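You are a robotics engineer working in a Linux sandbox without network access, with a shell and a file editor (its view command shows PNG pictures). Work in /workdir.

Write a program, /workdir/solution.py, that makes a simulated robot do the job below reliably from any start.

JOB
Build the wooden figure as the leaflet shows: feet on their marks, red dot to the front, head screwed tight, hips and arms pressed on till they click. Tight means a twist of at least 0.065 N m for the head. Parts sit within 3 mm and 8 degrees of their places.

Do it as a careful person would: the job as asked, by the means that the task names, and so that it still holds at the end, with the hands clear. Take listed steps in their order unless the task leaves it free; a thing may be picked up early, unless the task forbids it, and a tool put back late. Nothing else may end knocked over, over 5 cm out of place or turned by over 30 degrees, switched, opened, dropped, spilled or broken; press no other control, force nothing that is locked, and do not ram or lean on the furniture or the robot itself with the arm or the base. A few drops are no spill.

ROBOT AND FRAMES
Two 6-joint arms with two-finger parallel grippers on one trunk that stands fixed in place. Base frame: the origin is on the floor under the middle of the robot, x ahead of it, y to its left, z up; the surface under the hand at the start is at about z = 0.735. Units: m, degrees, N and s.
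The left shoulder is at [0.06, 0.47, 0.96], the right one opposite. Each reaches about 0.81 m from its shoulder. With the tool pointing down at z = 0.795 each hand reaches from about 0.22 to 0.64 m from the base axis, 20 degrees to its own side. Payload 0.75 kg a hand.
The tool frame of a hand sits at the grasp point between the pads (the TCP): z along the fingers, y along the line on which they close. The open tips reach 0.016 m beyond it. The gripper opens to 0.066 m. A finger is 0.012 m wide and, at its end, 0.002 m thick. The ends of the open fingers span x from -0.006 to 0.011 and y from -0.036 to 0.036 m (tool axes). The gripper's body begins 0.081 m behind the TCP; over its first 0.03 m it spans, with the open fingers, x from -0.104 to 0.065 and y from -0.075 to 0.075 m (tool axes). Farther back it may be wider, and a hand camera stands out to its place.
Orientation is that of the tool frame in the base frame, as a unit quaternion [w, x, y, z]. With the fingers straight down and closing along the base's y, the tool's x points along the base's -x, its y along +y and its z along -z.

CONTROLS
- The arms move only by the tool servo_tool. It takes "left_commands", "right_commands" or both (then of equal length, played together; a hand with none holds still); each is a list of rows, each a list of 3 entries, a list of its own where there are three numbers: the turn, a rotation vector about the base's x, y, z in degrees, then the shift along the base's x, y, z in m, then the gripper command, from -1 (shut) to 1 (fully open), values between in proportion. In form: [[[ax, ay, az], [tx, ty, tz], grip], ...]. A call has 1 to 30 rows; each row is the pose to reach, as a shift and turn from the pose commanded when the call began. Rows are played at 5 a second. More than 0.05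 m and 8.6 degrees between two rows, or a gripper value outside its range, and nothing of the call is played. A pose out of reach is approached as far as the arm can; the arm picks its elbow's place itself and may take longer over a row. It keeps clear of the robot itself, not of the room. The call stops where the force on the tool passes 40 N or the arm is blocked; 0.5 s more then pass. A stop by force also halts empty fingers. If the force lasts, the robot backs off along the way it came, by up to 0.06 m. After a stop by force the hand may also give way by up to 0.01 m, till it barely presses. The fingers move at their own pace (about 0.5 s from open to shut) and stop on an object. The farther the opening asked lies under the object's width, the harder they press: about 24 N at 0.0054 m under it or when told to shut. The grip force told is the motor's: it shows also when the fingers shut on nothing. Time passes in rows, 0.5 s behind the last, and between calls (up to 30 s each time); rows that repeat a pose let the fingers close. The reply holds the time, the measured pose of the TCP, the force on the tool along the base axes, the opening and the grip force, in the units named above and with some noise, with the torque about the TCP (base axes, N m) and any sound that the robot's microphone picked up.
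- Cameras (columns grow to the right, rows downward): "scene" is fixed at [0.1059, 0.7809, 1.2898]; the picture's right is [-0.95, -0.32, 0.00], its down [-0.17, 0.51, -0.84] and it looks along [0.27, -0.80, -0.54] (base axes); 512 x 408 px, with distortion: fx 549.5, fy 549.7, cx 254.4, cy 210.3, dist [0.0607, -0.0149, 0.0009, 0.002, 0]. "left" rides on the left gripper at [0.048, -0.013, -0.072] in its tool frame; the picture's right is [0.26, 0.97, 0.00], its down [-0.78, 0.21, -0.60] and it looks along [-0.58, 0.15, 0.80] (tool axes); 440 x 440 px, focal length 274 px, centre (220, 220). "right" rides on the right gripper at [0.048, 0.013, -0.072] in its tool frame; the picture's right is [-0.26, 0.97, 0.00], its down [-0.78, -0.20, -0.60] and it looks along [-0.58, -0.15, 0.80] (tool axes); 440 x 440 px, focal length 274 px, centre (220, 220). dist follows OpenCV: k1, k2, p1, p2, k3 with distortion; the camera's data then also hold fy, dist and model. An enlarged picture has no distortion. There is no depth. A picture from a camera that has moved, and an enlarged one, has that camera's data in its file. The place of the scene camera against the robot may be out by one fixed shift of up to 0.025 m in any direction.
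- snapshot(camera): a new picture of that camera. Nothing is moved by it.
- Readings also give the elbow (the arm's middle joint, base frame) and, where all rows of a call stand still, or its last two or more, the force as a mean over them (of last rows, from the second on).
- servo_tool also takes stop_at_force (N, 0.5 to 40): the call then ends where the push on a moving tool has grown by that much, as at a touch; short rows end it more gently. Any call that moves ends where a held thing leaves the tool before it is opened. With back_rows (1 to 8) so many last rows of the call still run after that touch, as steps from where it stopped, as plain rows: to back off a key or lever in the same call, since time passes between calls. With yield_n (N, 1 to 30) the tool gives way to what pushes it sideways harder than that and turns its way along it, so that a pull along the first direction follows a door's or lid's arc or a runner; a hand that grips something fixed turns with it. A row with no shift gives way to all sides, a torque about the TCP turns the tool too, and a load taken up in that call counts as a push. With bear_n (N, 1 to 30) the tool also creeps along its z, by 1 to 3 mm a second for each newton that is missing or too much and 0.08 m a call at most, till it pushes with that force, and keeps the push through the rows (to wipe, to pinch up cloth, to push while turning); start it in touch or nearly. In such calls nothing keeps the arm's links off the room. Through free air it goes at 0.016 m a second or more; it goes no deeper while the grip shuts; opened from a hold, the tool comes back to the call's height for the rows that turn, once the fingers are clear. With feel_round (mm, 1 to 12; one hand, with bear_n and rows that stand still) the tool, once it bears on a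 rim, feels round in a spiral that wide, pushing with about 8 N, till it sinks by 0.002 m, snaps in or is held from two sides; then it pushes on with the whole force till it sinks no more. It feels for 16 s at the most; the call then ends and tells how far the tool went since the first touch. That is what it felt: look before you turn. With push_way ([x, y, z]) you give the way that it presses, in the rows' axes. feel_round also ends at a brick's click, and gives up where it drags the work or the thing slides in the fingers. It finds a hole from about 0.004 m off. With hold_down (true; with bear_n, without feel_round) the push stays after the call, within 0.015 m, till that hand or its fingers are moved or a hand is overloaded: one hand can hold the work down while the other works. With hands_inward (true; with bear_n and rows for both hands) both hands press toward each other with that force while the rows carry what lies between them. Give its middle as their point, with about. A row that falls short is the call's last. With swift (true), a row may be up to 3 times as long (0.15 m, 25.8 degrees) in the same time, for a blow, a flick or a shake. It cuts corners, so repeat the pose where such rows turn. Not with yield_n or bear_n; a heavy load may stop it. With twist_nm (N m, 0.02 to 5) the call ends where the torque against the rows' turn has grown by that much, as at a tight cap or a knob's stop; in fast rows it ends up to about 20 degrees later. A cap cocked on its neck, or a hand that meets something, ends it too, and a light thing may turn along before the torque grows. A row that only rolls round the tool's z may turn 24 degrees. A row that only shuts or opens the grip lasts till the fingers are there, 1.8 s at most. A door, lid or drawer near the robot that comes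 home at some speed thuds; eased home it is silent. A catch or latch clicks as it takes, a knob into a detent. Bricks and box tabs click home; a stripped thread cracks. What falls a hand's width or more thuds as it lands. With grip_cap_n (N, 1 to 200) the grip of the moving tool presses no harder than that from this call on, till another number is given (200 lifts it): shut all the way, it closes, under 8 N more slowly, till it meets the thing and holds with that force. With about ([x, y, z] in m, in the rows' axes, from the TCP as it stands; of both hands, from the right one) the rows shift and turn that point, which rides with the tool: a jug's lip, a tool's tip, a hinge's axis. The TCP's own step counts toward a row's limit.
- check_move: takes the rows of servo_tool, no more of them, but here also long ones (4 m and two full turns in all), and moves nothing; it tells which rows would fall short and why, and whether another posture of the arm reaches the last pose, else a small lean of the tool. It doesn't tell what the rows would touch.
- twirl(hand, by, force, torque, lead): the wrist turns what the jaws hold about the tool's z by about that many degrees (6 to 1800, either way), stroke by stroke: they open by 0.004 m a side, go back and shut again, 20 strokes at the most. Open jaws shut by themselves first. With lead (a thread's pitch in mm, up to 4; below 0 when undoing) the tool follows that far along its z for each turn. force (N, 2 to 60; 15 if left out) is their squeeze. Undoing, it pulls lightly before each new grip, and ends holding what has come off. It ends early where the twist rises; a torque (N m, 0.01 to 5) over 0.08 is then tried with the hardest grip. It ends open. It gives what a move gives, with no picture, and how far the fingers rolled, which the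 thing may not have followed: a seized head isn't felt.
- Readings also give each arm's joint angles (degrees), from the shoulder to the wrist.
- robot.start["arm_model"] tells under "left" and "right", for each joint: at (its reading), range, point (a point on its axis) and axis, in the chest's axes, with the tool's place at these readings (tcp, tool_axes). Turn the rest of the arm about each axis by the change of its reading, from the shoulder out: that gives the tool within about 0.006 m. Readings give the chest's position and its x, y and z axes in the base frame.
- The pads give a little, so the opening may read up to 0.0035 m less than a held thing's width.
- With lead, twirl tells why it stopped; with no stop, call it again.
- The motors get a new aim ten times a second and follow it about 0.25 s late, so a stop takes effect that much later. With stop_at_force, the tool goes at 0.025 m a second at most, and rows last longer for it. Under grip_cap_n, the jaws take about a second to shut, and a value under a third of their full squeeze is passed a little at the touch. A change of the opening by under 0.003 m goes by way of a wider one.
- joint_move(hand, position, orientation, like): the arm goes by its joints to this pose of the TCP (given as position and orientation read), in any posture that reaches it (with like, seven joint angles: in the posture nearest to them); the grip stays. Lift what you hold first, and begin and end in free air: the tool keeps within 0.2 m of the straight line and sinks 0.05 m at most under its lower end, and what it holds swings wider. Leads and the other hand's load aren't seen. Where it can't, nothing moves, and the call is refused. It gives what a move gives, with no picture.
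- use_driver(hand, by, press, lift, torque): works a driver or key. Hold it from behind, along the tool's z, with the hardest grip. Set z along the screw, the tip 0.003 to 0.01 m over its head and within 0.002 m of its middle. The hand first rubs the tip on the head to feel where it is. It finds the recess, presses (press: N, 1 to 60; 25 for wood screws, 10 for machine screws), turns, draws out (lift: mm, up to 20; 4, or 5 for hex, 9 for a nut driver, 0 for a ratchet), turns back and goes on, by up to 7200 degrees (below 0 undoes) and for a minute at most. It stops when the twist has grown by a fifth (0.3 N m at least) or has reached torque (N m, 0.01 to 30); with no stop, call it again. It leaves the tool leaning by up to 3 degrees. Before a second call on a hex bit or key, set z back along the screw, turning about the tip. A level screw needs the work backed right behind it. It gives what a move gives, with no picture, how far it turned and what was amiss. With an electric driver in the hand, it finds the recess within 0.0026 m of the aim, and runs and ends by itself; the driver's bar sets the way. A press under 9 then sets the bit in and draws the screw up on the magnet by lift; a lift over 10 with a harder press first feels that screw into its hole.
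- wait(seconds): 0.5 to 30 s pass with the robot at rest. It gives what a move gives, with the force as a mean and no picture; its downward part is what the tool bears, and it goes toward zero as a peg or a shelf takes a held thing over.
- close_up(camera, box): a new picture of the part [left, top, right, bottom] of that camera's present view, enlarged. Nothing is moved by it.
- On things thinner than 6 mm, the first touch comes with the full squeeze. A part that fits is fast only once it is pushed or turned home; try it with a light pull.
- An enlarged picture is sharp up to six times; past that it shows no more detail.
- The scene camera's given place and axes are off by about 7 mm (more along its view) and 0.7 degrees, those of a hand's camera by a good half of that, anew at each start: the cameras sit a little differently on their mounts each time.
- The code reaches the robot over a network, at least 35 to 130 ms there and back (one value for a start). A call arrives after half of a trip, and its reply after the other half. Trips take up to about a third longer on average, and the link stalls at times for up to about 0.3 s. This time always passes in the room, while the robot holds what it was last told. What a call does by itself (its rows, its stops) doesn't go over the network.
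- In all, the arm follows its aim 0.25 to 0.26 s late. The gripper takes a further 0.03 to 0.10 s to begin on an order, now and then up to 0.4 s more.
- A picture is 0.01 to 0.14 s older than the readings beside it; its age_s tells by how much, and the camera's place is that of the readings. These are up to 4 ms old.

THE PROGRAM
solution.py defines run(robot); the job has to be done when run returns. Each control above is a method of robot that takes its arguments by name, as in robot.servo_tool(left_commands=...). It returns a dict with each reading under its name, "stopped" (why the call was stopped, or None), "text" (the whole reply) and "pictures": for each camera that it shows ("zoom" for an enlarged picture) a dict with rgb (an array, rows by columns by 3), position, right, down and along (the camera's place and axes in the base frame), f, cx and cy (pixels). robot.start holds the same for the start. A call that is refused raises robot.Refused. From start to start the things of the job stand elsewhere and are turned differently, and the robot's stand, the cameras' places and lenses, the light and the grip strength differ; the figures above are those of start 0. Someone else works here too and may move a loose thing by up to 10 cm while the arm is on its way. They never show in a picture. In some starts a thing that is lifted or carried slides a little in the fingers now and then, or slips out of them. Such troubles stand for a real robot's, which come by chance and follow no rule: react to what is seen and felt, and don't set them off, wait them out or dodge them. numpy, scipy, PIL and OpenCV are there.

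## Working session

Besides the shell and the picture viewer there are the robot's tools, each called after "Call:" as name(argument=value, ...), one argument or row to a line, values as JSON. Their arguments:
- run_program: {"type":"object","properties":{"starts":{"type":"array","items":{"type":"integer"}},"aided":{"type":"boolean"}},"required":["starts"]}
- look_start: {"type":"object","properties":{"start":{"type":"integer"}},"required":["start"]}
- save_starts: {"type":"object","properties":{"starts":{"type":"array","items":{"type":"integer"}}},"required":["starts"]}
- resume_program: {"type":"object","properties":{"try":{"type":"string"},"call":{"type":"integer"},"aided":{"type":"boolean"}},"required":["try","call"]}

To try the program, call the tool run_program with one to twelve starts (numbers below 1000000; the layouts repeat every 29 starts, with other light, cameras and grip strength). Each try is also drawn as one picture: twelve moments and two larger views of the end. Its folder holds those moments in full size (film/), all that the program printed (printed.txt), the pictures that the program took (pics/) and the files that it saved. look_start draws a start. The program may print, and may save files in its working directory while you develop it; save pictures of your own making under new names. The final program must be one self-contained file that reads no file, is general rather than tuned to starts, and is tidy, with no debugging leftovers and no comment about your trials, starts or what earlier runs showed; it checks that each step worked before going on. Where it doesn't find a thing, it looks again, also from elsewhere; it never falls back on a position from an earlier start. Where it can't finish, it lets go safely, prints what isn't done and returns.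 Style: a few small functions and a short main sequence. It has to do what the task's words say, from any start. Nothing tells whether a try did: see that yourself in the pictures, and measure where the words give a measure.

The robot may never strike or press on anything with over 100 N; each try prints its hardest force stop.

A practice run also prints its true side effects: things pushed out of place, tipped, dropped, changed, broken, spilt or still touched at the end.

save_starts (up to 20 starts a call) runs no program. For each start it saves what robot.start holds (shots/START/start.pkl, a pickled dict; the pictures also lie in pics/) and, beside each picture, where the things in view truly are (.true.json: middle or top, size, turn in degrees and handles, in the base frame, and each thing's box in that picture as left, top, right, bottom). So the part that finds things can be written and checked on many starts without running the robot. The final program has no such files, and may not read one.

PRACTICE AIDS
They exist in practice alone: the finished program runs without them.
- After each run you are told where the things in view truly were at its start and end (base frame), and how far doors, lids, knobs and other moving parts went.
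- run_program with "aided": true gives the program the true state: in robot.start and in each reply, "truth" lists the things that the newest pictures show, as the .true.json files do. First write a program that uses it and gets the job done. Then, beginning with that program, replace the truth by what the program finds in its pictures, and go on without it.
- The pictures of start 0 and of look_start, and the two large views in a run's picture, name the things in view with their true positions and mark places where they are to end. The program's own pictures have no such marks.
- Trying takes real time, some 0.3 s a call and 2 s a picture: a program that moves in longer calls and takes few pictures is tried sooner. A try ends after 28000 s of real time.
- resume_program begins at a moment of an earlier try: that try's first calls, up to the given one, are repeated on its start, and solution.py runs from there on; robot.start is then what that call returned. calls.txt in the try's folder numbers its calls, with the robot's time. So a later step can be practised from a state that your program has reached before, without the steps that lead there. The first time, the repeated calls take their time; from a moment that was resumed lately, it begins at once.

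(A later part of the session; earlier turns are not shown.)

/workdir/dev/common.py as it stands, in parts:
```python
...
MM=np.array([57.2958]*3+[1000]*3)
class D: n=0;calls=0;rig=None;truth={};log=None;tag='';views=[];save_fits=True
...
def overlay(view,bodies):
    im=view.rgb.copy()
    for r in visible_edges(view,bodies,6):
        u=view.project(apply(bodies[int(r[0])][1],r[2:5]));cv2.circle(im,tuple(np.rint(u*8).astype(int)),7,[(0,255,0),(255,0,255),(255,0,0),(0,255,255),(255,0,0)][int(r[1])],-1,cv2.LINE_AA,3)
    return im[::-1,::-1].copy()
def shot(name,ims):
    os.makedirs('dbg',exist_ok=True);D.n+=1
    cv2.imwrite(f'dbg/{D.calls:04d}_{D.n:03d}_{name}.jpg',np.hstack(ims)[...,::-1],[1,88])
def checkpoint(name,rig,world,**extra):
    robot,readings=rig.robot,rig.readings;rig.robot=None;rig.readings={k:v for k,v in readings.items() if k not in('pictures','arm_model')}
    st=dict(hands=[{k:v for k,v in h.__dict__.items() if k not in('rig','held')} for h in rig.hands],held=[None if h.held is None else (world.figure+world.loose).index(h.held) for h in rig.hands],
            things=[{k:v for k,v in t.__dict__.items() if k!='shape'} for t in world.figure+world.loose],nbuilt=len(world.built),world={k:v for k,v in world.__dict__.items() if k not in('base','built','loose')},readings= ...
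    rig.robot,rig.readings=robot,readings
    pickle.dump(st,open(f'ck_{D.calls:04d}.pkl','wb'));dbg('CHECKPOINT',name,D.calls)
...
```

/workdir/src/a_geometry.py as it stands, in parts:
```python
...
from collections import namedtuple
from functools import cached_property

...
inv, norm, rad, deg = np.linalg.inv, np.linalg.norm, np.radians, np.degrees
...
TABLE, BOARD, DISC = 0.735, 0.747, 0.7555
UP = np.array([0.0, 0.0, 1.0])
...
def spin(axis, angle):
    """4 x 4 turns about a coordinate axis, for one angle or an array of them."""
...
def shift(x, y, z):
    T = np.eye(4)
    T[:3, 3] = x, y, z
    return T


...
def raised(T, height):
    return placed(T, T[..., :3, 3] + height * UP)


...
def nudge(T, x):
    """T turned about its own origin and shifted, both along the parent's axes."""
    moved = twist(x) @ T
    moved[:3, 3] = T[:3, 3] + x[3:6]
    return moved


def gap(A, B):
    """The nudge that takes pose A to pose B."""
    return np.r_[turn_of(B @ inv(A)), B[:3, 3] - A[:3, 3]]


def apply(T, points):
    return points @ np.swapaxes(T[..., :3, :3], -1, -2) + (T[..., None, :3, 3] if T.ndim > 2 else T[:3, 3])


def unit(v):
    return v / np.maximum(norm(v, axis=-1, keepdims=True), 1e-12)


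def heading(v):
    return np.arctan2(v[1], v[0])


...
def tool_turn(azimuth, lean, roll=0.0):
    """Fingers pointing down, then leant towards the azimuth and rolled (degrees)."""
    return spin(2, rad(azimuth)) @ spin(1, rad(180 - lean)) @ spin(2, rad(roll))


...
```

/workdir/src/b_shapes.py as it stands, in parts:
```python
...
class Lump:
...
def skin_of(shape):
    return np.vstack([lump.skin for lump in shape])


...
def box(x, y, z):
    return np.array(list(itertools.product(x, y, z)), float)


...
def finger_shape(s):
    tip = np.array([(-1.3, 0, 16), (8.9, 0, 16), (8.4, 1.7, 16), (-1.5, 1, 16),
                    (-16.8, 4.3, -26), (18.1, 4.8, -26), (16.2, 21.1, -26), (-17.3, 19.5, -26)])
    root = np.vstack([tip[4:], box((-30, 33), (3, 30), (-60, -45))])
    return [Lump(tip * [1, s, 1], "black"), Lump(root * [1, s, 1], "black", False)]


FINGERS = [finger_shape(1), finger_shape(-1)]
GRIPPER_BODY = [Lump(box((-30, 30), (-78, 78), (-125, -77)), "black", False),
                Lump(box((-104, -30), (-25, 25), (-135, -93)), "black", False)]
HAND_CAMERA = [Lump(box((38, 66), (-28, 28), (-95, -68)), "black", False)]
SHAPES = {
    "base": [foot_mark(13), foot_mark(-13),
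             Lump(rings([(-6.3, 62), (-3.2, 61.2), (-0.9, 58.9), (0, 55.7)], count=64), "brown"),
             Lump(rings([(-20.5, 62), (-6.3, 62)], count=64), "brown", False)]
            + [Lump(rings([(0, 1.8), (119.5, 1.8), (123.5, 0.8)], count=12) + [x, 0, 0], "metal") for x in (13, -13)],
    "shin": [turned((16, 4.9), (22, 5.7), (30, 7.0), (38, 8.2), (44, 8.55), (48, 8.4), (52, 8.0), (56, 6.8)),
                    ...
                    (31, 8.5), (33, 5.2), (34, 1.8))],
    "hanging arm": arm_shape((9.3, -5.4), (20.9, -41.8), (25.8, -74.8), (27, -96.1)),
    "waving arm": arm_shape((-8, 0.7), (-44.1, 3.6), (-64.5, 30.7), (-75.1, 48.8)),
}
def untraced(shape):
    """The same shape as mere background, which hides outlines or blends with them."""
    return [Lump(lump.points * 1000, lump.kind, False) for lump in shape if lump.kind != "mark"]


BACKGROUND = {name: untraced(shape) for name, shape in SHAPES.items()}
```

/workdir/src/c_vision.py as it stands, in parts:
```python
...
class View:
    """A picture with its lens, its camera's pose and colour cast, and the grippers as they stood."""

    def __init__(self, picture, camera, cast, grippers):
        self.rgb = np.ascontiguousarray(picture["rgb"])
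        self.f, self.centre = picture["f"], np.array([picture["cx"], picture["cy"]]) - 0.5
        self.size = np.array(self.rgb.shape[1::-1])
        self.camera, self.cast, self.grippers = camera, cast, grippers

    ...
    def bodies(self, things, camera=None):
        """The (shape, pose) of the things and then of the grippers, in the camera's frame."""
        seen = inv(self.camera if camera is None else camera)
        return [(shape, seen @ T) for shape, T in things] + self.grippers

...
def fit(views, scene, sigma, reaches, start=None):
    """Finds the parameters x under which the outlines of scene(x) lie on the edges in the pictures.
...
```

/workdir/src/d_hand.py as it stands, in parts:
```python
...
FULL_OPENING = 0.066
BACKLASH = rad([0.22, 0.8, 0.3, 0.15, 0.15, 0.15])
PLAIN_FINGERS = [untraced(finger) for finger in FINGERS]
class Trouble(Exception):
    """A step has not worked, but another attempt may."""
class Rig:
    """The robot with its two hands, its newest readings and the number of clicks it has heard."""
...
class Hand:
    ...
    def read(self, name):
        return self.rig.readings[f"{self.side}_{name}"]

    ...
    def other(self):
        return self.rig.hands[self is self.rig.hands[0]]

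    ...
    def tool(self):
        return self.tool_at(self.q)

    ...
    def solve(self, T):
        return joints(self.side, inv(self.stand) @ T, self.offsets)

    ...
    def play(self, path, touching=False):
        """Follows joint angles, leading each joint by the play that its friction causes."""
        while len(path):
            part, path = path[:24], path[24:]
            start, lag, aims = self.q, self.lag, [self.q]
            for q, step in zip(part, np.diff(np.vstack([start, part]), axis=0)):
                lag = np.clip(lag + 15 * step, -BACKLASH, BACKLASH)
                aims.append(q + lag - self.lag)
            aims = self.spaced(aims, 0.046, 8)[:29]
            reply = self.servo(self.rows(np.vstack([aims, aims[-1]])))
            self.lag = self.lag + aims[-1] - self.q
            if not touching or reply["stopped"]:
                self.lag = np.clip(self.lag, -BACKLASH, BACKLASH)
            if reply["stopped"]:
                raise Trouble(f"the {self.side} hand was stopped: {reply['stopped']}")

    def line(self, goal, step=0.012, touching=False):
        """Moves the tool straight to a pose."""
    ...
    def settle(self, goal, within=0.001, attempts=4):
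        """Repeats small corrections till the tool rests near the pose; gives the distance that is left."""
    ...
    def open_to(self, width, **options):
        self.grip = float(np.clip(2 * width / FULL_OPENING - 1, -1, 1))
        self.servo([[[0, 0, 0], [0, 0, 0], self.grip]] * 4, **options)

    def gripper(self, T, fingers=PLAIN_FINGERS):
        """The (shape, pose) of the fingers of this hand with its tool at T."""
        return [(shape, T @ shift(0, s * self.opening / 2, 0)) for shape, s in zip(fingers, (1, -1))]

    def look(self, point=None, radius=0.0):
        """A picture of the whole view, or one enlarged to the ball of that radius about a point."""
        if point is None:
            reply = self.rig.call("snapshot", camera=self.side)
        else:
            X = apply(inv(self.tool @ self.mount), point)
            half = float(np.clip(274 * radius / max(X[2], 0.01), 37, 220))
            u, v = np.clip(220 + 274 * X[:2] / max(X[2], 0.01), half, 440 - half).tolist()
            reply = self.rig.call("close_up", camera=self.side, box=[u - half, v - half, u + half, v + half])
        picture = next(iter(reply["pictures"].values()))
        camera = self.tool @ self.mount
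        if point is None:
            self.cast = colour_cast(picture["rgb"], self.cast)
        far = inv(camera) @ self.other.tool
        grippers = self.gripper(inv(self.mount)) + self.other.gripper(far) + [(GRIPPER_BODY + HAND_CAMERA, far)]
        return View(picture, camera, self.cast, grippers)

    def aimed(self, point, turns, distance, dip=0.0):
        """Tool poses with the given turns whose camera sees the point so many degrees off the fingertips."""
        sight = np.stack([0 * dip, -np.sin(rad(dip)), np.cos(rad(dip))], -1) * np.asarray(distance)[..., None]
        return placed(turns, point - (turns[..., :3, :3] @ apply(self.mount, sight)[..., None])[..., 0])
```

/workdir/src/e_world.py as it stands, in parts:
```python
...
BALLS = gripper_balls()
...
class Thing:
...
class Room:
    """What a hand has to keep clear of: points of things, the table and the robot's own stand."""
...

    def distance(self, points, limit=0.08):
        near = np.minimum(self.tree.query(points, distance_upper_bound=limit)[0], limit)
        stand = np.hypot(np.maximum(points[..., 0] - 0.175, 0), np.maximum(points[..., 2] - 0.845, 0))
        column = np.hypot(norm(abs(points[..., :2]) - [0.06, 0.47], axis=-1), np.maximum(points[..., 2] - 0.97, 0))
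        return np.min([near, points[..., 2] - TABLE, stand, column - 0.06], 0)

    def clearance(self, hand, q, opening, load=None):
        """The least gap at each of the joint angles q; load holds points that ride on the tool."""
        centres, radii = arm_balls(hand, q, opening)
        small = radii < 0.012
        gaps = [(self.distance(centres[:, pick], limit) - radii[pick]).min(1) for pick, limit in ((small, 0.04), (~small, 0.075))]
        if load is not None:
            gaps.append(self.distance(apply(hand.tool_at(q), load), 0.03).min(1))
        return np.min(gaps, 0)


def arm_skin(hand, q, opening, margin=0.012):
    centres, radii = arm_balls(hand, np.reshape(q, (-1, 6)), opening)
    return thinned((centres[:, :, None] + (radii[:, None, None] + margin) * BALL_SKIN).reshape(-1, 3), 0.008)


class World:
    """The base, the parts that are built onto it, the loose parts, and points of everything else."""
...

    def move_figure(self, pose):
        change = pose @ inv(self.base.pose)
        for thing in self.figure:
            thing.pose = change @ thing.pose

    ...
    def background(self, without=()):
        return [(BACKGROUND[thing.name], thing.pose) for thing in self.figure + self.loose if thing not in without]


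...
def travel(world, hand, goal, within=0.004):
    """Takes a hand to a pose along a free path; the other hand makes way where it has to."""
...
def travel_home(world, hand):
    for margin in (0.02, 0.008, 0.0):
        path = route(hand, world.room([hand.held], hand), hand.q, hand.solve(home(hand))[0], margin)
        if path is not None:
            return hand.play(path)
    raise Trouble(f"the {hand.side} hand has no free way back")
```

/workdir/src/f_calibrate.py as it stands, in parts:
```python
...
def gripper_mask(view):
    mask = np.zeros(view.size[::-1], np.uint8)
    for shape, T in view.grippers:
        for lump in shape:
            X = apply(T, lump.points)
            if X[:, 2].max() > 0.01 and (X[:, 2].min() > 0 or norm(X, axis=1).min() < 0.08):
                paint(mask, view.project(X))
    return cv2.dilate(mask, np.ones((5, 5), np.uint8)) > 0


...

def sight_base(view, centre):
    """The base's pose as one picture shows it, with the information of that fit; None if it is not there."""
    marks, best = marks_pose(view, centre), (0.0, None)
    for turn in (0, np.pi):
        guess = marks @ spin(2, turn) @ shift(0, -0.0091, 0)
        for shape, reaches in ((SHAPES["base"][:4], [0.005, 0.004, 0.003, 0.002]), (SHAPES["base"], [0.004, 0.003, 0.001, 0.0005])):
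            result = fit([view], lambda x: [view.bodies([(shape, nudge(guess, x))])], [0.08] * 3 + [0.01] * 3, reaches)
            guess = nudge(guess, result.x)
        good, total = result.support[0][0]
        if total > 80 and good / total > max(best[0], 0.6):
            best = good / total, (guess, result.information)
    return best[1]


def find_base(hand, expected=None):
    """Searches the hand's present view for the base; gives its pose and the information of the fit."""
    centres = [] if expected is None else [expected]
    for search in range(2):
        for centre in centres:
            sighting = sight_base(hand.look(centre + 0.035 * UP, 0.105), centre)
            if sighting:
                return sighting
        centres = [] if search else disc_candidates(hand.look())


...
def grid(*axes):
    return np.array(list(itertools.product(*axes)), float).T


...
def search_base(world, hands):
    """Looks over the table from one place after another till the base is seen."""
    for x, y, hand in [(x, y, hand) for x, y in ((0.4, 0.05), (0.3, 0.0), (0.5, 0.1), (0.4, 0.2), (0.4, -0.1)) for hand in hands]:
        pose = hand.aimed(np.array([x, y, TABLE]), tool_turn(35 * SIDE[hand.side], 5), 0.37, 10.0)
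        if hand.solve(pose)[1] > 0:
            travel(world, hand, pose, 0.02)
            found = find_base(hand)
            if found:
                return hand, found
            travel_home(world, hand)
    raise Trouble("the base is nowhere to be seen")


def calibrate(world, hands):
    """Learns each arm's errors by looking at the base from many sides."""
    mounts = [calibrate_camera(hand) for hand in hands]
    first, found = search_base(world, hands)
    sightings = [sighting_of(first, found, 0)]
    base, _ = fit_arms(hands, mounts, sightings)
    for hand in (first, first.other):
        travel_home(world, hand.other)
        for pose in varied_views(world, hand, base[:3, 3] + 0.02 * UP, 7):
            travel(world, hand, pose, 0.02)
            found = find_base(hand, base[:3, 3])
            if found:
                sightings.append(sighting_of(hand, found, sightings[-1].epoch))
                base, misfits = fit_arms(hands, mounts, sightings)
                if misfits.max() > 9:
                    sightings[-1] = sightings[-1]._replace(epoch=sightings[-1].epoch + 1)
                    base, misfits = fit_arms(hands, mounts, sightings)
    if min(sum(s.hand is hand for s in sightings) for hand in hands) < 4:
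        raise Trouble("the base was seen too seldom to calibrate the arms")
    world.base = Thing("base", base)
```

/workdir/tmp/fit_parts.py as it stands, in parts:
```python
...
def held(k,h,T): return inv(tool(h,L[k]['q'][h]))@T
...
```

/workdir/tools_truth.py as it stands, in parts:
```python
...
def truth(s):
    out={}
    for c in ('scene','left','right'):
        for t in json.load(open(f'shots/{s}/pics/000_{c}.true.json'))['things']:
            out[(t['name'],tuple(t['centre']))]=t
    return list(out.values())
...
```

```bash
cd /workdir; python3 - <<'E'
s=open('src/d_hand.py').read()
s=s.replace("BACKLASH = rad([0.22, 0.8, 0.3, 0.15, 0.15, 0.15])","BACKLASH = rad([0.15, 0.65, 0.3, 0.05, 0.05, 0.05])").replace("lag + 15 * step","lag + 5 * step")
s=s.replace('''        far = inv(camera) @ self.other.tool
        grippers = self.gripper(inv(self.mount)) + self.other.gripper(far) + [(GRIPPER_BODY + HAND_CAMERA, far)]
        return View(picture, camera, self.cast, grippers)''','''        other = self.other.gripper(self.other.tool, FINGERS) + [(GRIPPER_BODY, self.other.tool)]
        return View(picture, camera, self.cast, self.gripper(inv(self.mount)), other)''')
open('src/d_hand.py','w').write(s)
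s=open('src/b_shapes.py').read()
s=s.replace('''"black", False)]
HAND_CAMERA = [Lump(box((38, 66)''','''"black", False),
                Lump(box((38, 66)''')
open('src/b_shapes.py','w').write(s)
s=open('src/c_vision.py').read()
s=s.replace("def __init__(self, picture, camera, cast, grippers):","def __init__(self, picture, camera, cast, fingers, other_hand):").replace("self.camera, self.cast, self.grippers = camera, cast, grippers","self.camera, self.cast, self.fingers, self.other_hand = camera, cast, fingers, other_hand")
s=s.replace("for shape, T in things] + self.grippers","for shape, T in things + self.other_hand] + self.fingers")
open('src/c_vision.py','w').write(s)
s=open('src/f_calibrate.py').read()
s=s.replace("for shape, T in view.grippers:","for shape, T in view.bodies([]):")
s=s.replace('''def sight_base(view, centre):
    """The base's pose as one picture shows it, with the information of that fit; None if it is not there."""''','''def sight_base(view, centre, built):
    """The base's pose as one picture shows it, with the information of that fit; None if it is not there."""''')
s=s.replace('''((SHAPES["base"][:4], [0.005, 0.004, 0.003, 0.002]), (SHAPES["base"], [0.004, 0.003, 0.001, 0.0005])):''','''((SHAPES["base"][:4] + untraced(built), [0.005, 0.004, 0.003, 0.002]),
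                               (SHAPES["base"] + built, [0.004, 0.003, 0.001, 0.0005])):''')
s=s.replace("def find_base(hand, expected=None):","def find_base(world, hand, expected=None):").replace("sight_base(hand.look(centre + 0.035 * UP, 0.105), centre)","sight_base(hand.look(centre + 0.035 * UP, 0.105), centre, world.built_shape())")
s=s.replace("find_base(hand)","find_base(world, hand)").replace("find_base(hand, base","find_base(world, hand, base")
open('src/f_calibrate.py','w').write(s)
s=open('src/e_world.py').read()
s=s.replace('''    def move_figure(self, pose):''','''    def built_shape(self):
        """The lumps of the parts on the base, in the base's frame."""
        return [Lump(apply(inv(self.base.pose) @ thing.pose, lump.points) * 1000, lump.kind)
                for thing in self.built for lump in thing.shape]

    def part(self, name):
        return next(thing for thing in self.figure if thing.name == name)

    def move_figure(self, pose):''')
open('src/e_world.py','w').write(s)
s=open('src/a_geometry.py').read()
s=s.replace("import cached_property","import cache, cached_property")
s=s.replace('''def gap(A, B):''','''def backed(T, distance):
    """Tool poses drawn back along the fingers."""
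    return T @ shift(0, 0, -distance)


def gap(A, B):''')
open('src/a_geometry.py','w').write(s)
E
cat > src/h_plan.py <<'E'


# ---------------------------------------------------------------- choosing grasps and viewpoints

ALL_ROUND = np.arange(0, 360, 15)
FRONT_UP = spin(0, -np.pi / 2)

# Where the fingers meet a part (mm), the frame in which they point down at no lean, their azimuths
# in it, the width between them, how far their tips reach past that place, and a penalty for the grip.
Grip = namedtuple("Grip", "place frame azimuths width depths penalty")
GRIPS = {
    "shin": [Grip((0, 0, 45), np.eye(4), ALL_ROUND, 17.1, (9, 5), 0)],
    "thigh": [Grip((0, 0, 39), np.eye(4), ALL_ROUND, 21.3, (10, 6), 0)],
    "hips": [Grip((0, 0, 41), np.eye(4), (0, 90, 180, 270), 4.9, (8, 5), 0),
             Grip((0, 0, 9), np.eye(4), (0, 180), 30.4, (5,), 0.6)],
    "waist": [Grip((0, 0, 7.5), np.eye(4), ALL_ROUND, 24, (4.5,), 0)],
    "chest": [Grip((0, 0, 31), np.eye(4), (0, 180), 29.2, (11,), 0),
              Grip((0, 0, 9), np.eye(4), (90, 270), 37.4, (5,), 0.8)],
    "neck": [Grip((0, 0, 6.3), np.eye(4), ALL_ROUND, 14, (3.5,), 0)],
    "head": [Grip((0, 0, 19.5), np.eye(4), ALL_ROUND, 25.7, (11, 6), 0)],
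    "hanging arm": [Grip((16, 0, -26.5), spin(1, rad(72.3)) @ face, (0, 180), 12.4, (4,), 0)
                    for face in (FRONT_UP, inv(FRONT_UP))],
    "waving arm": [Grip((-15.5, 0, 1.3), spin(1, rad(4.6)) @ face, (0, 180), 13.8, (4,), 0)
                   for face in (FRONT_UP, inv(FRONT_UP))],
    "base": [Grip((0, 0, 14), np.eye(4), (90, 270), 29.6, (9,), 0)],
}
ROUND = ("thigh", "waist", "neck", "head")
SPARE, APPROACH = 0.013, 0.035

Grasp = namedtuple("Grasp", "tool width penalty")


@cache
def grasps_of(name):
    """Tool poses in a part's frame at which the gripper is clear of the part, with widths and penalties."""
    found, tree = [], cKDTree(skin_of(SHAPES[name]))
    for grip in GRIPS[name]:
        for azimuth, lean, depth in itertools.product(grip.azimuths, np.arange(-70, 91, 10), grip.depths):
            pad = shift(0 if name == "head" else -0.0033, 0, (depth - 16) / 1000)
            T = shift(*np.array(grip.place) / 1000) @ grip.frame @ tool_turn(azimuth, lean) @ pad
            centres = apply(T, BALLS[:, :3] + np.outer(BALLS[:, 4], [0, grip.width / 2000 + 0.0015, 0]))
            if (tree.query(centres, distance_upper_bound=0.05)[0] > BALLS[:, 3]).all():
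                found.append((T, grip.width / 1000, grip.penalty + 0.25 * (depth < grip.depths[0])))
    return Grasp(*map(np.array, zip(*found)))


def merit(hand, room, paths, openings):
    """How good each path of tool poses (n x k) is for reach and clearance; -inf where it will not do."""
    keys = np.c_[np.rint(paths[:, 0, :3].reshape(len(paths), -1) * 3000), np.rint(openings * 1e4)] + 0.0
    _, first, back = np.unique(keys, axis=0, return_index=True, return_inverse=True)
    q, reach = hand.solve(paths[first])
    reach, gaps, openings = reach.min(1), np.full(len(first), 0.03), openings[first]
    for k, opening in itertools.product(range(q.shape[1]), np.unique(openings)):
        alive = (reach > rad(2)) & (gaps > 0.0004) & (openings == opening)
        if alive.any():
            gaps[alive] = np.minimum(gaps[alive], room.clearance(hand, q[alive, k], opening, lift=0.004))
    score = np.minimum(reach / rad(18), 1) + 1.5 * np.sqrt(np.clip(gaps / 0.008, 0, 1))
    return np.where((reach > rad(2)) & (gaps > 0.0004), score, -np.inf)[back.ravel()]


def lean_of(T):
    """The tool's lean in degrees, counted positive where the hand camera is on the lower side."""
    return deg(np.arccos(np.clip(-T[..., 2, 2], -1, 1))) * np.where(T[..., 2, 0] < 0.1, 1, -1)


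Plan = namedtuple("Plan", "score hand grasp width goal")


def pick_merit(world, hand, thing, grasps):
    tools = thing.pose @ grasps.tool
    paths = np.stack([tools, backed(tools, 0.015), backed(tools, APPROACH), raised(tools, 0.03)], 1)
    return merit(hand, world.room(), paths, grasps.width + SPARE) - grasps.penalty - 0.4 * (lean_of(tools) / 45) ** 2


def place_merit(world, hand, thing, tools, widths, drop):
    """Merit of lowering a part by the drop to these tool poses, letting go and drawing back."""
    low = raised(tools, 0.001)
    paths = np.stack([low, backed(low, 0.02), backed(low, 0.045)] + [raised(tools, h) for h in (drop / 2, drop + 0.02)], 1)
    return merit(hand, world.room([thing]), paths, widths + 0.006)


def plans_for(world, hands, thing, goals, drop, upright=False):
    """Ways to take a part from where it is to one of the goal poses with one grasp, best first."""
    grasps, plans = grasps_of(thing.name), []
    for hand in hands:
        picks = pick_merit(world, hand, thing, grasps)
        g, k = (a.ravel() for a in np.meshgrid(np.arange(len(goals)), np.flatnonzero(picks > -np.inf)))
        tools = goals[g] @ grasps.tool[k]
        fits = abs(lean_of(tools)) < (2 if upright else 120)
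        g, k, tools = g[fits], k[fits], tools[fits]
        if len(k):
            score = picks[k] + place_merit(world, hand, thing, tools, grasps.width[k], drop)
            score -= 0.5 * np.minimum(abs(lean_of(tools) - 28) / 45, 1.5) ** 2
            plans += [Plan(score[n], hand, grasps.tool[k[n]], grasps.width[k[n]], goals[g[n]])
                      for n in np.argsort(-score)[:6] if score[n] > -np.inf]
    return sorted(plans, key=lambda plan: -plan.score)


def observer_post(world, hand, tools, point):
    """A pose from which the other hand sees the point from the side while this hand passes these poses."""
    observer = hand.other
    azimuth, lean, roll, distance, dip = grid(ALL_ROUND, (5, 20, 35, 50), (-35, 0, 35), (0.17, 0.22, 0.29), (4, 20))
    poses = observer.aimed(point, tool_turn(azimuth, lean, roll), distance, dip)
    q, reach = observer.solve(poses)
    sight = unit((poses @ observer.mount)[:, :3, 3] - point)
    own = unit(((tools[0] @ hand.mount)[:3, 3] - point) * [1, 1, 0])
    score = (2 * np.minimum(abs(sight @ np.cross(own, UP)), 0.9) - 2.5 * abs(sight[:, 2] - 0.2) - 3 * distance
             + 0.4 * np.minimum(reach / rad(15), 1) - abs(roll) / 300 - 0.05 * abs(q - observer.q).max(1))
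    worker = hand.solve(tools)[0]
    things = [thing.skin for thing in world.figure + world.loose if thing is not hand.held]
    room = Room([world.fixed, arm_skin(hand, worker, 0.04)] + things)
    blinds = Room([arm_skin(hand, worker[0], hand.opening, 0)] + things)
    order = np.argsort(-np.where(reach > rad(4), score, -99))[:(reach > rad(4)).sum()]
    for batch in np.array_split(order, len(order) // 60 + 1):
        rays = point + sight[batch, None] * np.linspace(0.03, 0.15, 21)[:, None]
        good = (room.clearance(observer, q[batch], observer.opening) > 0.014) & (blinds.distance(rays).min(1) > 0.006)
        if good.any():
            return poses[batch[good.argmax()]]
    raise Trouble("there is no place to watch from")
E
python3 - <<'E'
s=open('/workdir/src/e_world.py').read()
s=s.replace('''    def distance(self, points, limit=0.08):''','''    def distance(self, points, limit=0.08, lift=0.0):''')
s=s.replace('''        return np.min([near, points[..., 2] - TABLE, stand, column - 0.06], 0)''','''        floor = points[..., 2] - TABLE
        return np.min([near, floor + lift * (floor > 0.0019), stand, column - 0.06], 0)''')
s=s.replace('''    def clearance(self, hand, q, opening, load=None):''','''    def clearance(self, hand, q, opening, load=None, lift=0.0):''')
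s=s.replace('''        gaps = [(self.distance(centres[:, pick], limit) - radii[pick]).min(1) for pick, limit in ((small, 0.04), (~small, 0.075))]''','''        gaps = [(self.distance(centres[:, pick], limit, lift * (pick is small)) - radii[pick]).min(1)
                for pick, limit in ((small, 0.04), (~small, 0.075))]''')
open('/workdir/src/e_world.py','w').write(s)
E
cat > src/i_handle.py <<'E'


# ---------------------------------------------------------------- picking parts up and putting them on

# A part, what it goes onto, its place on that (mm), and how far it slides down from the tip that it meets.
Step = namedtuple("Step", "name support place slide")
STEPS = [Step("shin", "base", (13, 0, 0), 123.5), Step("shin", "base", (-13, 0, 0), 123.5),
         Step("thigh", "base", (13, 0, 56), 67.5), Step("thigh", "base", (-13, 0, 56), 67.5),
         Step("hips", "base", (0, 0, 112), 11.5), Step("waist", "hips", (0, 0, 28), 75),
         Step("chest", "hips", (0, 0, 42), 61), Step("neck", "hips", (0, 0, 84), 19), Step("head", "hips", (0, 0, 95), 8),
         Step("hanging arm", "chest", (36, 0, 34), 9.6), Step("waving arm", "chest", (-36, 0, 34), 9.6)]
COARSE, FINE = [0.008, 0.006, 0.004, 0.003, 0.002], [0.003, 0.002, 0.0012, 0.0007, 0.0005]


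def seat_of(world, step):
    return world.part(step.support).pose @ shift(*np.array(step.place) / 1000)


def tip_of(world, step):
    return apply(seat_of(world, step), UP * (step.slide - 8.6 * step.name.endswith("arm")) / 1000)


def turns_of(name):
    """Turns about its upright axis that leave a part as it is."""
    return spin(2, rad(ALL_ROUND if name in ROUND else [0, 180] if name == "hips" else [0]))


def share(support):
    """The share of an outline that was found in the pictures."""
    good, total = np.sum(support, 0)
    return good / max(total, 25)


def refind(world, hand, thing, reaches):
    """Corrects the pose of a loose part from a close look; tells how much of its outline was found."""
    view = hand.look(thing.middle, 0.022 + norm(thing.skin - thing.middle, axis=1).max())
    around, centre = world.background([thing]), shift(*thing.middle)

    def moved(x):
        return nudge(centre, x) @ inv(centre) @ thing.pose

    result = fit([view], lambda x: [view.bodies([(thing.shape, moved(x))] + around)],
                 [0.006, 0.006, 0.06, 0.004, 0.004, 0.0007], reaches)
    thing.pose = moved(result.x)
    return share([result.support[0][0]])


def pick(world, plan, thing):
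    hand = plan.hand
    hand.open_to(plan.width + SPARE)
    travel(world, hand, backed(thing.pose @ plan.grasp, APPROACH), 0.003)
    if refind(world, hand, thing, COARSE + FINE[2:]) < 0.45:
        raise Trouble(f"the {thing.name} is not where it was")
    hand.settle(backed(thing.pose @ plan.grasp, 0.018), 0.002, 2)
    refind(world, hand, thing, FINE)
    hand.line(backed(thing.pose @ plan.grasp, 0.002), 0.008)
    hand.settle(thing.pose @ plan.grasp, 0.001)
    hand.open_to(0)
    if not -0.0045 < hand.opening - plan.width < 0.002:
        hand.open_to(plan.width + SPARE)
        hand.line(backed(hand.tool, APPROACH))
        raise Trouble(f"the fingers did not get hold of the {thing.name}")
    hand.held, hand.hold = thing, inv(hand.tool) @ thing.pose
    hand.hold[:3, 3] = np.where([0, 1, 0], inv(plan.grasp)[:3, 3], hand.hold[:3, 3])
    hand.line(raised(hand.tool, 0.03), 0.008)


def let_go(hand, width):
    hand.held.pose = hand.tool @ hand.hold
    hand.held = None
    hand.open_to(width + 0.007)
    hand.line(backed(hand.tool, 0.045))


class Fitting:
    """Puts the part in one hand onto the figure, while the other hand's camera watches from the side."""

    def __init__(self, world, plan, step):
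        self.world, self.hand, self.step, self.width = world, plan.hand, step, plan.width
        self.thing, self.support = plan.hand.held, world.part(step.support)
        self.turn = inv(seat_of(world, step)) @ plan.goal
        self.slide, self.bias = step.slide / 1000, np.zeros(6)

    def tool_at(self, height):
        """The tool pose that holds the part in line, at a height above its seat."""
        return seat_of(self.world, self.step) @ shift(0, 0, height) @ self.turn @ inv(self.hand.hold)

    def miss(self):
        """Where the part is, as a turn and shift from its seat in the seat's axes."""
        return gap(self.turn, inv(seat_of(self.world, self.step)) @ self.hand.tool @ self.hand.hold)

    def measure(self, point, radius, reaches, own=0.0):
        """Fits the figure and the held part to pictures from both hands; own lets the support move by itself."""
        world, hand = self.world, self.hand
        views = [h.look(point, radius) for h in (hand, hand.other)]
        part, pivot = hand.tool @ hand.hold, shift(*point)
        around = [(BACKGROUND[thing.name], thing.pose) for thing in world.loose if thing is not self.thing]

        def poses(x):
            whole = nudge(pivot, x[:6]) @ inv(pivot)
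            alone = nudge(pivot, x[6:12]) @ inv(pivot)
            return [whole @ (alone if thing is self.support else np.eye(4)) @ thing.pose for thing in world.figure]

        def scene(x):
            things = [(self.thing.shape, nudge(part, x[12:18]))] + list(zip([t.shape for t in world.figure], poses(x)))
            return [views[0].bodies(things + around), views[1].bodies(things + around, nudge(views[1].camera, x[18:]))]

        spread = np.r_[0.004, 0.004, 0.02, [0.003] * 2, 0.002, np.r_[0.01, 0.01, 0.05, [0.001] * 3] * own + 1e-6,
                       [0.05] * 3, [0.002] * 3, [0.004] * 3, [0.002] * 3]
        result = fit(views, scene, spread, reaches, np.r_[np.zeros(18), self.bias])
        self.debug(views, scene(result.x), result)
        for thing, pose in zip(world.figure, poses(result.x)):
            thing.pose = pose
        hand.hold, self.bias = inv(hand.tool) @ nudge(part, result.x[12:18]), result.x[18:]
        if self.thing.name in ROUND:
            self.turn = spin(2, heading((inv(seat_of(world, self.step)) @ hand.tool @ hand.hold)[:, 0]))
        return share([s[0] for s in result.support]), share([b for s in result.support for b in s[1:1 + len(world.figure)]])

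    def debug(self, *a):
        pass

    def close_look(self, reaches=FINE):
        bottom = apply(self.hand.tool @ self.hand.hold, np.zeros(3))
        return self.measure(bottom + 0.008 * UP, 0.05 if self.thing.name not in ("neck", "waist") else 0.035, reaches,
                            own=self.support.name != "base")

    def approach(self):
        """Brings the part over the tip and the other hand to its post, and lines the part up."""
        world, hand = self.world, self.hand
        hover, seated = self.tool_at(self.slide + 0.016), self.tool_at(0)
        passes = np.array([hover, self.tool_at(self.slide / 2), seated, backed(seated, 0.045)])
        post = observer_post(world, hand, passes, tip_of(world, self.step))
        travel(world, hand, hover, 0.003)
        travel(world, hand.other, post, 0.01)
        centre = (tip_of(world, self.step) + world.base.pose[:3, 3]) / 2
        part, figure = self.measure(centre + 0.01 * UP, 0.07 + 0.7 * (centre[2] - DISC), COARSE)
        if part < 0.3 or figure < 0.3:
            raise Trouble("the figure or the held part is not where it should be")
        self.close_look()
        hand.settle(self.tool_at(self.slide + 0.006), 0.0015, 2)

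    def engage(self):
        """Lowers the part till the tip is inside it."""
        hand = self.hand
        for attempt in range(6):
            self.close_look()
            hand.settle(self.tool_at(self.slide + 0.003), 0.0008, 3)
            hand.line(self.tool_at(self.slide - 0.007), 0.003, touching=True)
            if self.miss()[5] < self.slide - 0.0035:
                return
            hand.line(raised(hand.tool, 0.007))
        raise Trouble(f"the {self.thing.name} does not go on")

    def lower(self, height):
        """Slides the part down to a height above its seat, in stages that keep it in line."""
        now = self.miss()[5]
        for stage in np.linspace(now, height, int((now - height) / 0.03) + 2)[1:]:
            self.hand.line(self.tool_at(stage), 0.006, touching=True)


def put_on(world, hands, step):
    for thing in [thing for thing in world.loose if thing.name == step.name]:
        plans = plans_for(world, hands, thing, seat_of(world, step) @ turns_of(step.name), step.slide / 1000, step.name == "head")
        if plans:
            break
    else:
        raise Trouble("no plan")
    travel_home(world, plans[0].hand.other)
    pick(world, plans[0], thing)
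    fitting = Fitting(world, plans[0], step)
    fitting.approach()
    return fitting
E
cat >> dev/common.py <<'E'
NAMES={'shin with foot':'shin','thigh':'thigh','waist ball':'waist','chest piece':'chest','neck':'neck','hips with spine':'hips','head':'head','hanging arm':'hanging arm','waving arm':'waving arm'}
def truth_world(world,truth):
    world.loose=[];fixed=[]
    for t in truth:
        n=NAMES.get(t['name']);c=t['centre'];R=spin(2,rad(t.get('yaw',0)+180))
        if n and n.endswith('arm'):
            mid=(11.9,-43.6) if n[0]=='h' else (-34.9,20.4)
            world.loose.append(Thing(n,shift(c[0],c[1],.7425)@R@spin(0,np.pi/2)@shift(-mid[0]/1e3,0,-mid[1]/1e3)))
        elif n:
            h={'shin':56,'thigh':56,'waist':14,'chest':42,'neck':11,'hips':103,'head':34}[n]/2000
            world.loose.append(Thing(n,shift(*c)@R@spin(0,rad(t['tilt']))@shift(0,-.009*(n=='shin'),-h)))
        elif 'board' in t['name']:
            s=t['size'];fixed.append(apply(shift(c[0],c[1],TABLE)@R,Lump(box((-s[0]*500,s[0]*500),(-s[1]*500,s[1]*500),(0,12))).skin))
        elif t['name']=='leaflet':
            u,v=np.mgrid[-.21:.21:.008,-1:1:.02];fixed.append(apply(shift(c[0],c[1],TABLE)@R,np.c_[u.ravel(),v.ravel()*.0965,(1-abs(v.ravel()))*.265]))
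        elif 'shirt' in t['name']:
            u,v=np.mgrid[-.12:.12:.008,-.11:.11:.008];fixed.append(np.c_[c[0]+u.ravel(),c[1]+v.ravel(),0*u.ravel()+.8])
    world.fixed=np.vstack(fixed)
def fdebug(self,views,scene,r):
    shot(self.thing.name.split()[0],[overlay(v,b) for v,b in zip(views,scene)]);n=len(self.world.figure)
    dbg('  fit fig',r.x[:6]*MM,'sup',r.x[6:12]*MM,'part',r.x[12:18]*MM,'obs',r.x[18:]*MM,[(s[0].astype(int).tolist(),s[1:n+1].sum(0).astype(int).tolist()) for s in r.support])
Fitting.debug=fdebug
def wrap_log(owner,name,fmt):
    f=getattr(owner,name) if owner else globals()[name]
    def g(*a,**k):
        r=f(*a,**k);s=fmt(r,*a,**k)
        if s: dbg(name,s)
        return r
    if owner: setattr(owner,name,g)
    else: globals()[name]=g
wrap_log(Fitting,'measure',lambda r,s,*a,**k:f'{np.round(r,2)} miss {s.miss()*MM}')
wrap_log(Fitting,'engage',lambda r,s:f'miss {s.miss()*MM}')
wrap_log(Fitting,'lower',lambda r,s,h:f'{h} miss {s.miss()*MM} F {s.hand.read("contact_force")}')
wrap_log(None,'plans_for',lambda r,w,h,t,*a,**k:f'{t.name} '+(f'{r[0].hand.side} score {r[0].score:.2f} lean {lean_of(t.pose@r[0].grasp):.0f}->{lean_of(r[0].goal@r[0].grasp):.0f}' if r else 'none'))
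wrap_log(None,'pick',lambda r,w,p,t:f'{t.name} width {p.hand.opening*1e3:.1f}/{p.width*1e3:.1f} hold err {gap(inv(p.grasp),p.hand.hold)*MM}')
_refind=refind
def refind(world,hand,thing,reaches):
    p=thing.pose.copy();look=hand.look;V=[];hand.look=lambda *a:V.append(look(*a)) or V[-1]
    try: r=_refind(world,hand,thing,reaches)
    finally: del hand.look
    shot('find',[overlay(V[0],V[0].bodies([(thing.shape,thing.pose)]+world.background([thing])))]);dbg('refind',thing.name,round(r,2),gap(p,thing.pose)*MM);return r
E
cat > dev/a1.py <<'E'
def finish(f):
    world=f.world;let_go(f.hand,f.width);f.thing.pose=seat_of(world,f.step)@f.turn;world.loose.remove(f.thing);world.built.append(f.thing)
    B=world.base.pose;world.move_figure(shift(*B[:2,3],DISC)@spin(2,heading(B[:,0])))
def run(robot):
    rig=Rig(robot);world=World();D.rig=rig
    try:
        calibrate(world,rig.hands);truth_world(world,D.truth.values())
        for k,step in enumerate(STEPS[:8]):
            checkpoint(f'step{k}',rig,world)
            f=put_on(world,rig.hands,step);f.engage();f.lower(0.003);f.close_look();f.lower(-0.004)
            if step.name=='hips':
                for d in (.012,.02,.03,.045):
                    if rig.clicks: break
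                    f.hand.line(f.tool_at(-d),.005,touching=True);dbg('press',d,f.miss()*MM,f.hand.read('contact_force'),rig.clicks)
                f.hand.line(f.hand.tool)
            f.close_look();finish(f)
        checkpoint('step8',rig,world)
    except Exception: dbg(traceback.format_exc());print('EXC')
E
python3 build.py a1; cat > tmp/t5.py <<'E'
exec(open('/workdir/solution.py').read())
sys.path.insert(0,'/workdir');from tools_truth import truth
class R:
    def __init__(s,n): s.start=pickle.load(open(f'/workdir/shots/{n}/start.pkl','rb'))
dbg=lambda *a:None
for n in map(int,sys.argv[1:]):
    rig=Rig(R(n));world=World();tr=truth(n);b=[t for t in tr if t['name']=='figure base'][0]
    world.base=Thing('base',shift(*b['centre'][:2],DISC)@spin(2,rad(b['yaw']+180)));truth_world(world,tr);out=[];t0=time.time()
    for step in STEPS:
        c=[t for t in world.loose if t.name==step.name];plans=[]
        thing=c[0] if c else Thing(step.name,shift(.3,-.2,TABLE))
        plans=plans_for(world,rig.hands,thing,seat_of(world,step)@turns_of(step.name),step.slide/1000,step.name=='head')
        if plans:
            p=plans[0];h=p.hand;h.held,h.hold=thing,inv(p.grasp);f=Fitting(world,p,step);hover,seated=f.tool_at(f.slide+.016),f.tool_at(0)
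            try: post=observer_post(world,h,np.array([hover,seated,backed(seated,.045)]),tip_of(world,step));tip=tip_of(world,step);s=unit((post@h.other.mount)[:3,3]-tip);o=unit(((hover@h.mount)[:3,3]-tip)*[1,1,0]);ob=f'o{abs(s@np.cross(o,UP)):.1f}'
            except Trouble: ob='NOPOST'
            h.held=None;out.append(f'{step.name[:4]}:{h.side[0]}{p.score:.1f}({lean_of(thing.pose@p.grasp):.0f}>{lean_of(p.goal@p.grasp):.0f}){ob}')
        else: out.append(step.name[:4]+':NONE')
        if c: world.loose.remove(thing)
        thing.pose=seat_of(world,step);world.built.append(thing)
    print(n,b['centre'][:2],b['yaw'],' '.join(out),round(time.time()-t0,1))
E
python3 tmp/t5.py 2 3 7 8 14 16 20 22 23
```

```text
1355 lines
2 [0.422, 0.091] -88.0 shin:l4.7(30>30)o0.9 shin:l3.8(20>20)o1.0 thig:l4.8(20>20)o0.9 thig:l4.8(20>20)o0.9 hips:r4.2(40>40)o1.0 wais:l4.2(30>30)o0.9 ches:NONE neck:l4.2(0>0)o1.0 head:NONE hang:l3.3(-20>71)o0.9 wavi:r3.7(10>89)o1.0 6.0
3 [0.34, 0.122] -89.0 shin:l4.7(30>30)o0.9 shin:NONE thig:l4.8(20>20)o0.9 thig:l4.8(10>10)o1.0 hips:l4.5(10>10)o0.9 wais:NONE ches:NONE neck:r3.2(30>30)o0.9 head:NONE hang:l3.3(-20>71)o0.8 wavi:l3.2(20>92)o0.8 4.4
7 [0.413, 0.067] -88.0 shin:l4.7(30>30)o0.9 shin:l4.2(0>0)o0.9 thig:l4.8(20>20)o0.9 thig:l4.8(20>20)o0.9 hips:r4.4(30>30)o1.0 wais:r4.0(40>40)o1.0 ches:l4.7(10>10)o0.9 neck:r3.0(30>30)o0.9 head:NONE hang:l3.3(-20>71)o0.9 wavi:r3.7(10>89)o1.0 6.4
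8 [0.393, 0.034] -84.0 shin:l4.5(20>20)o0.9 shin:l3.7(40>40)o0.9 thig:r4.7(30>30)o0.9 thig:r4.8(20>20)o1.0 hips:r4.3(20>20)o0.9 wais:l4.6(10>10)o1.0 ches:NONE neck:r3.3(20>20)o1.0 head:NONE hang:l3.3(-20>71)o0.8 wavi:r3.7(10>89)o0.9 5.7
14 [0.399, 0.029] -100.0 shin:l2.4(10>10)o0.9 shin:l3.7(30>30)o1.0 thig:l4.8(20>20)o0.9 thig:r4.8(20>20)o0.9 hips:r4.5(20>20)o1.0 wais:l4.5(10>10)o1.0 ches:r4.7(30>30)o0.9 neck:r3.9(20>20)o0.9 head:NONE hang:l3.2(-10>80)o0.9 wavi:r3.7(10>89)o0.9 5.3
16 [0.433, 0.138] -95.0 shin:l4.5(20>20)o0.9 shin:l4.4(20>20)o1.0 thig:l4.8(20>20)o0.9 thig:l4.3(30>30)o0.9 hips:r3.6(50>50)o1.0 wais:l4.6(10>10)o1.0 ches:NONE neck:l3.6(20>20)o0.8 head:NONE hang:l3.3(-20>71)o0.8 wavi:r3.7(20>88)o1.0 4.7
20 [0.384, 0.08] -87.0 shin:l4.5(20>20)o0.9 shin:l4.5(20>20)o1.0 thig:l4.8(20>20)o0.9 thig:l4.8(20>20)o0.9 hips:r3.9(50>50)o1.0 wais:l4.6(10>10)o1.0 ches:l4.6(20>20)o0.9 neck:r2.9(-30>-30)o0.9 head:NONE hang:l3.3(-20>71)o0.8 wavi:r3.7(10>89)o1.0 4.4
22 [0.373, 0.081] -85.0 shin:l4.4(20>20)o1.0 shin:r4.2(40>40)o0.9 thig:l4.8(10>10)o1.0 thig:l4.8(20>20)o1.0 hips:r4.4(30>30)o1.0 wais:r4.3(30>30)o0.9 ches:r4.5(40>40)o1.0 neck:l3.9(20>20)o0.9 head:NONE hang:l3.3(-20>71)o0.8 wavi:r3.7(10>89)o0.9 4.2
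23 [0.38, -0.018] -88.0 shin:r4.3(50>50)o1.0 shin:r3.0(10>10)o0.9 thig:l4.8(20>20)o0.9 thig:l4.8(20>20)o0.9 hips:l4.1(30>30)o1.0 wais:r4.6(10>10)o0.9 ches:r4.7(20>20)o0.9 neck:l3.9(20>20)o0.9 head:NONE hang:l3.3(-20>71)o0.7 wavi:r3.7(10>89)o1.0 4.2
```

```bash
cd /workdir; ls; wc -l src/*.py dev/*.py
```

```text
__pycache__
build.py
dev
dev0.py
kin.py
montage.py
pics
runs
shots
showlog.py
solution.py
src
start0
tmp
tools_truth.py
  133 src/a_geometry.py
  126 src/b_shapes.py
  211 src/c_vision.py
  148 src/d_hand.py
  174 src/e_world.py
  171 src/f_calibrate.py
  119 src/h_plan.py
  172 src/i_handle.py
   18 dev/a1.py
   39 dev/cal.py
   79 dev/common.py
 1390 total
```

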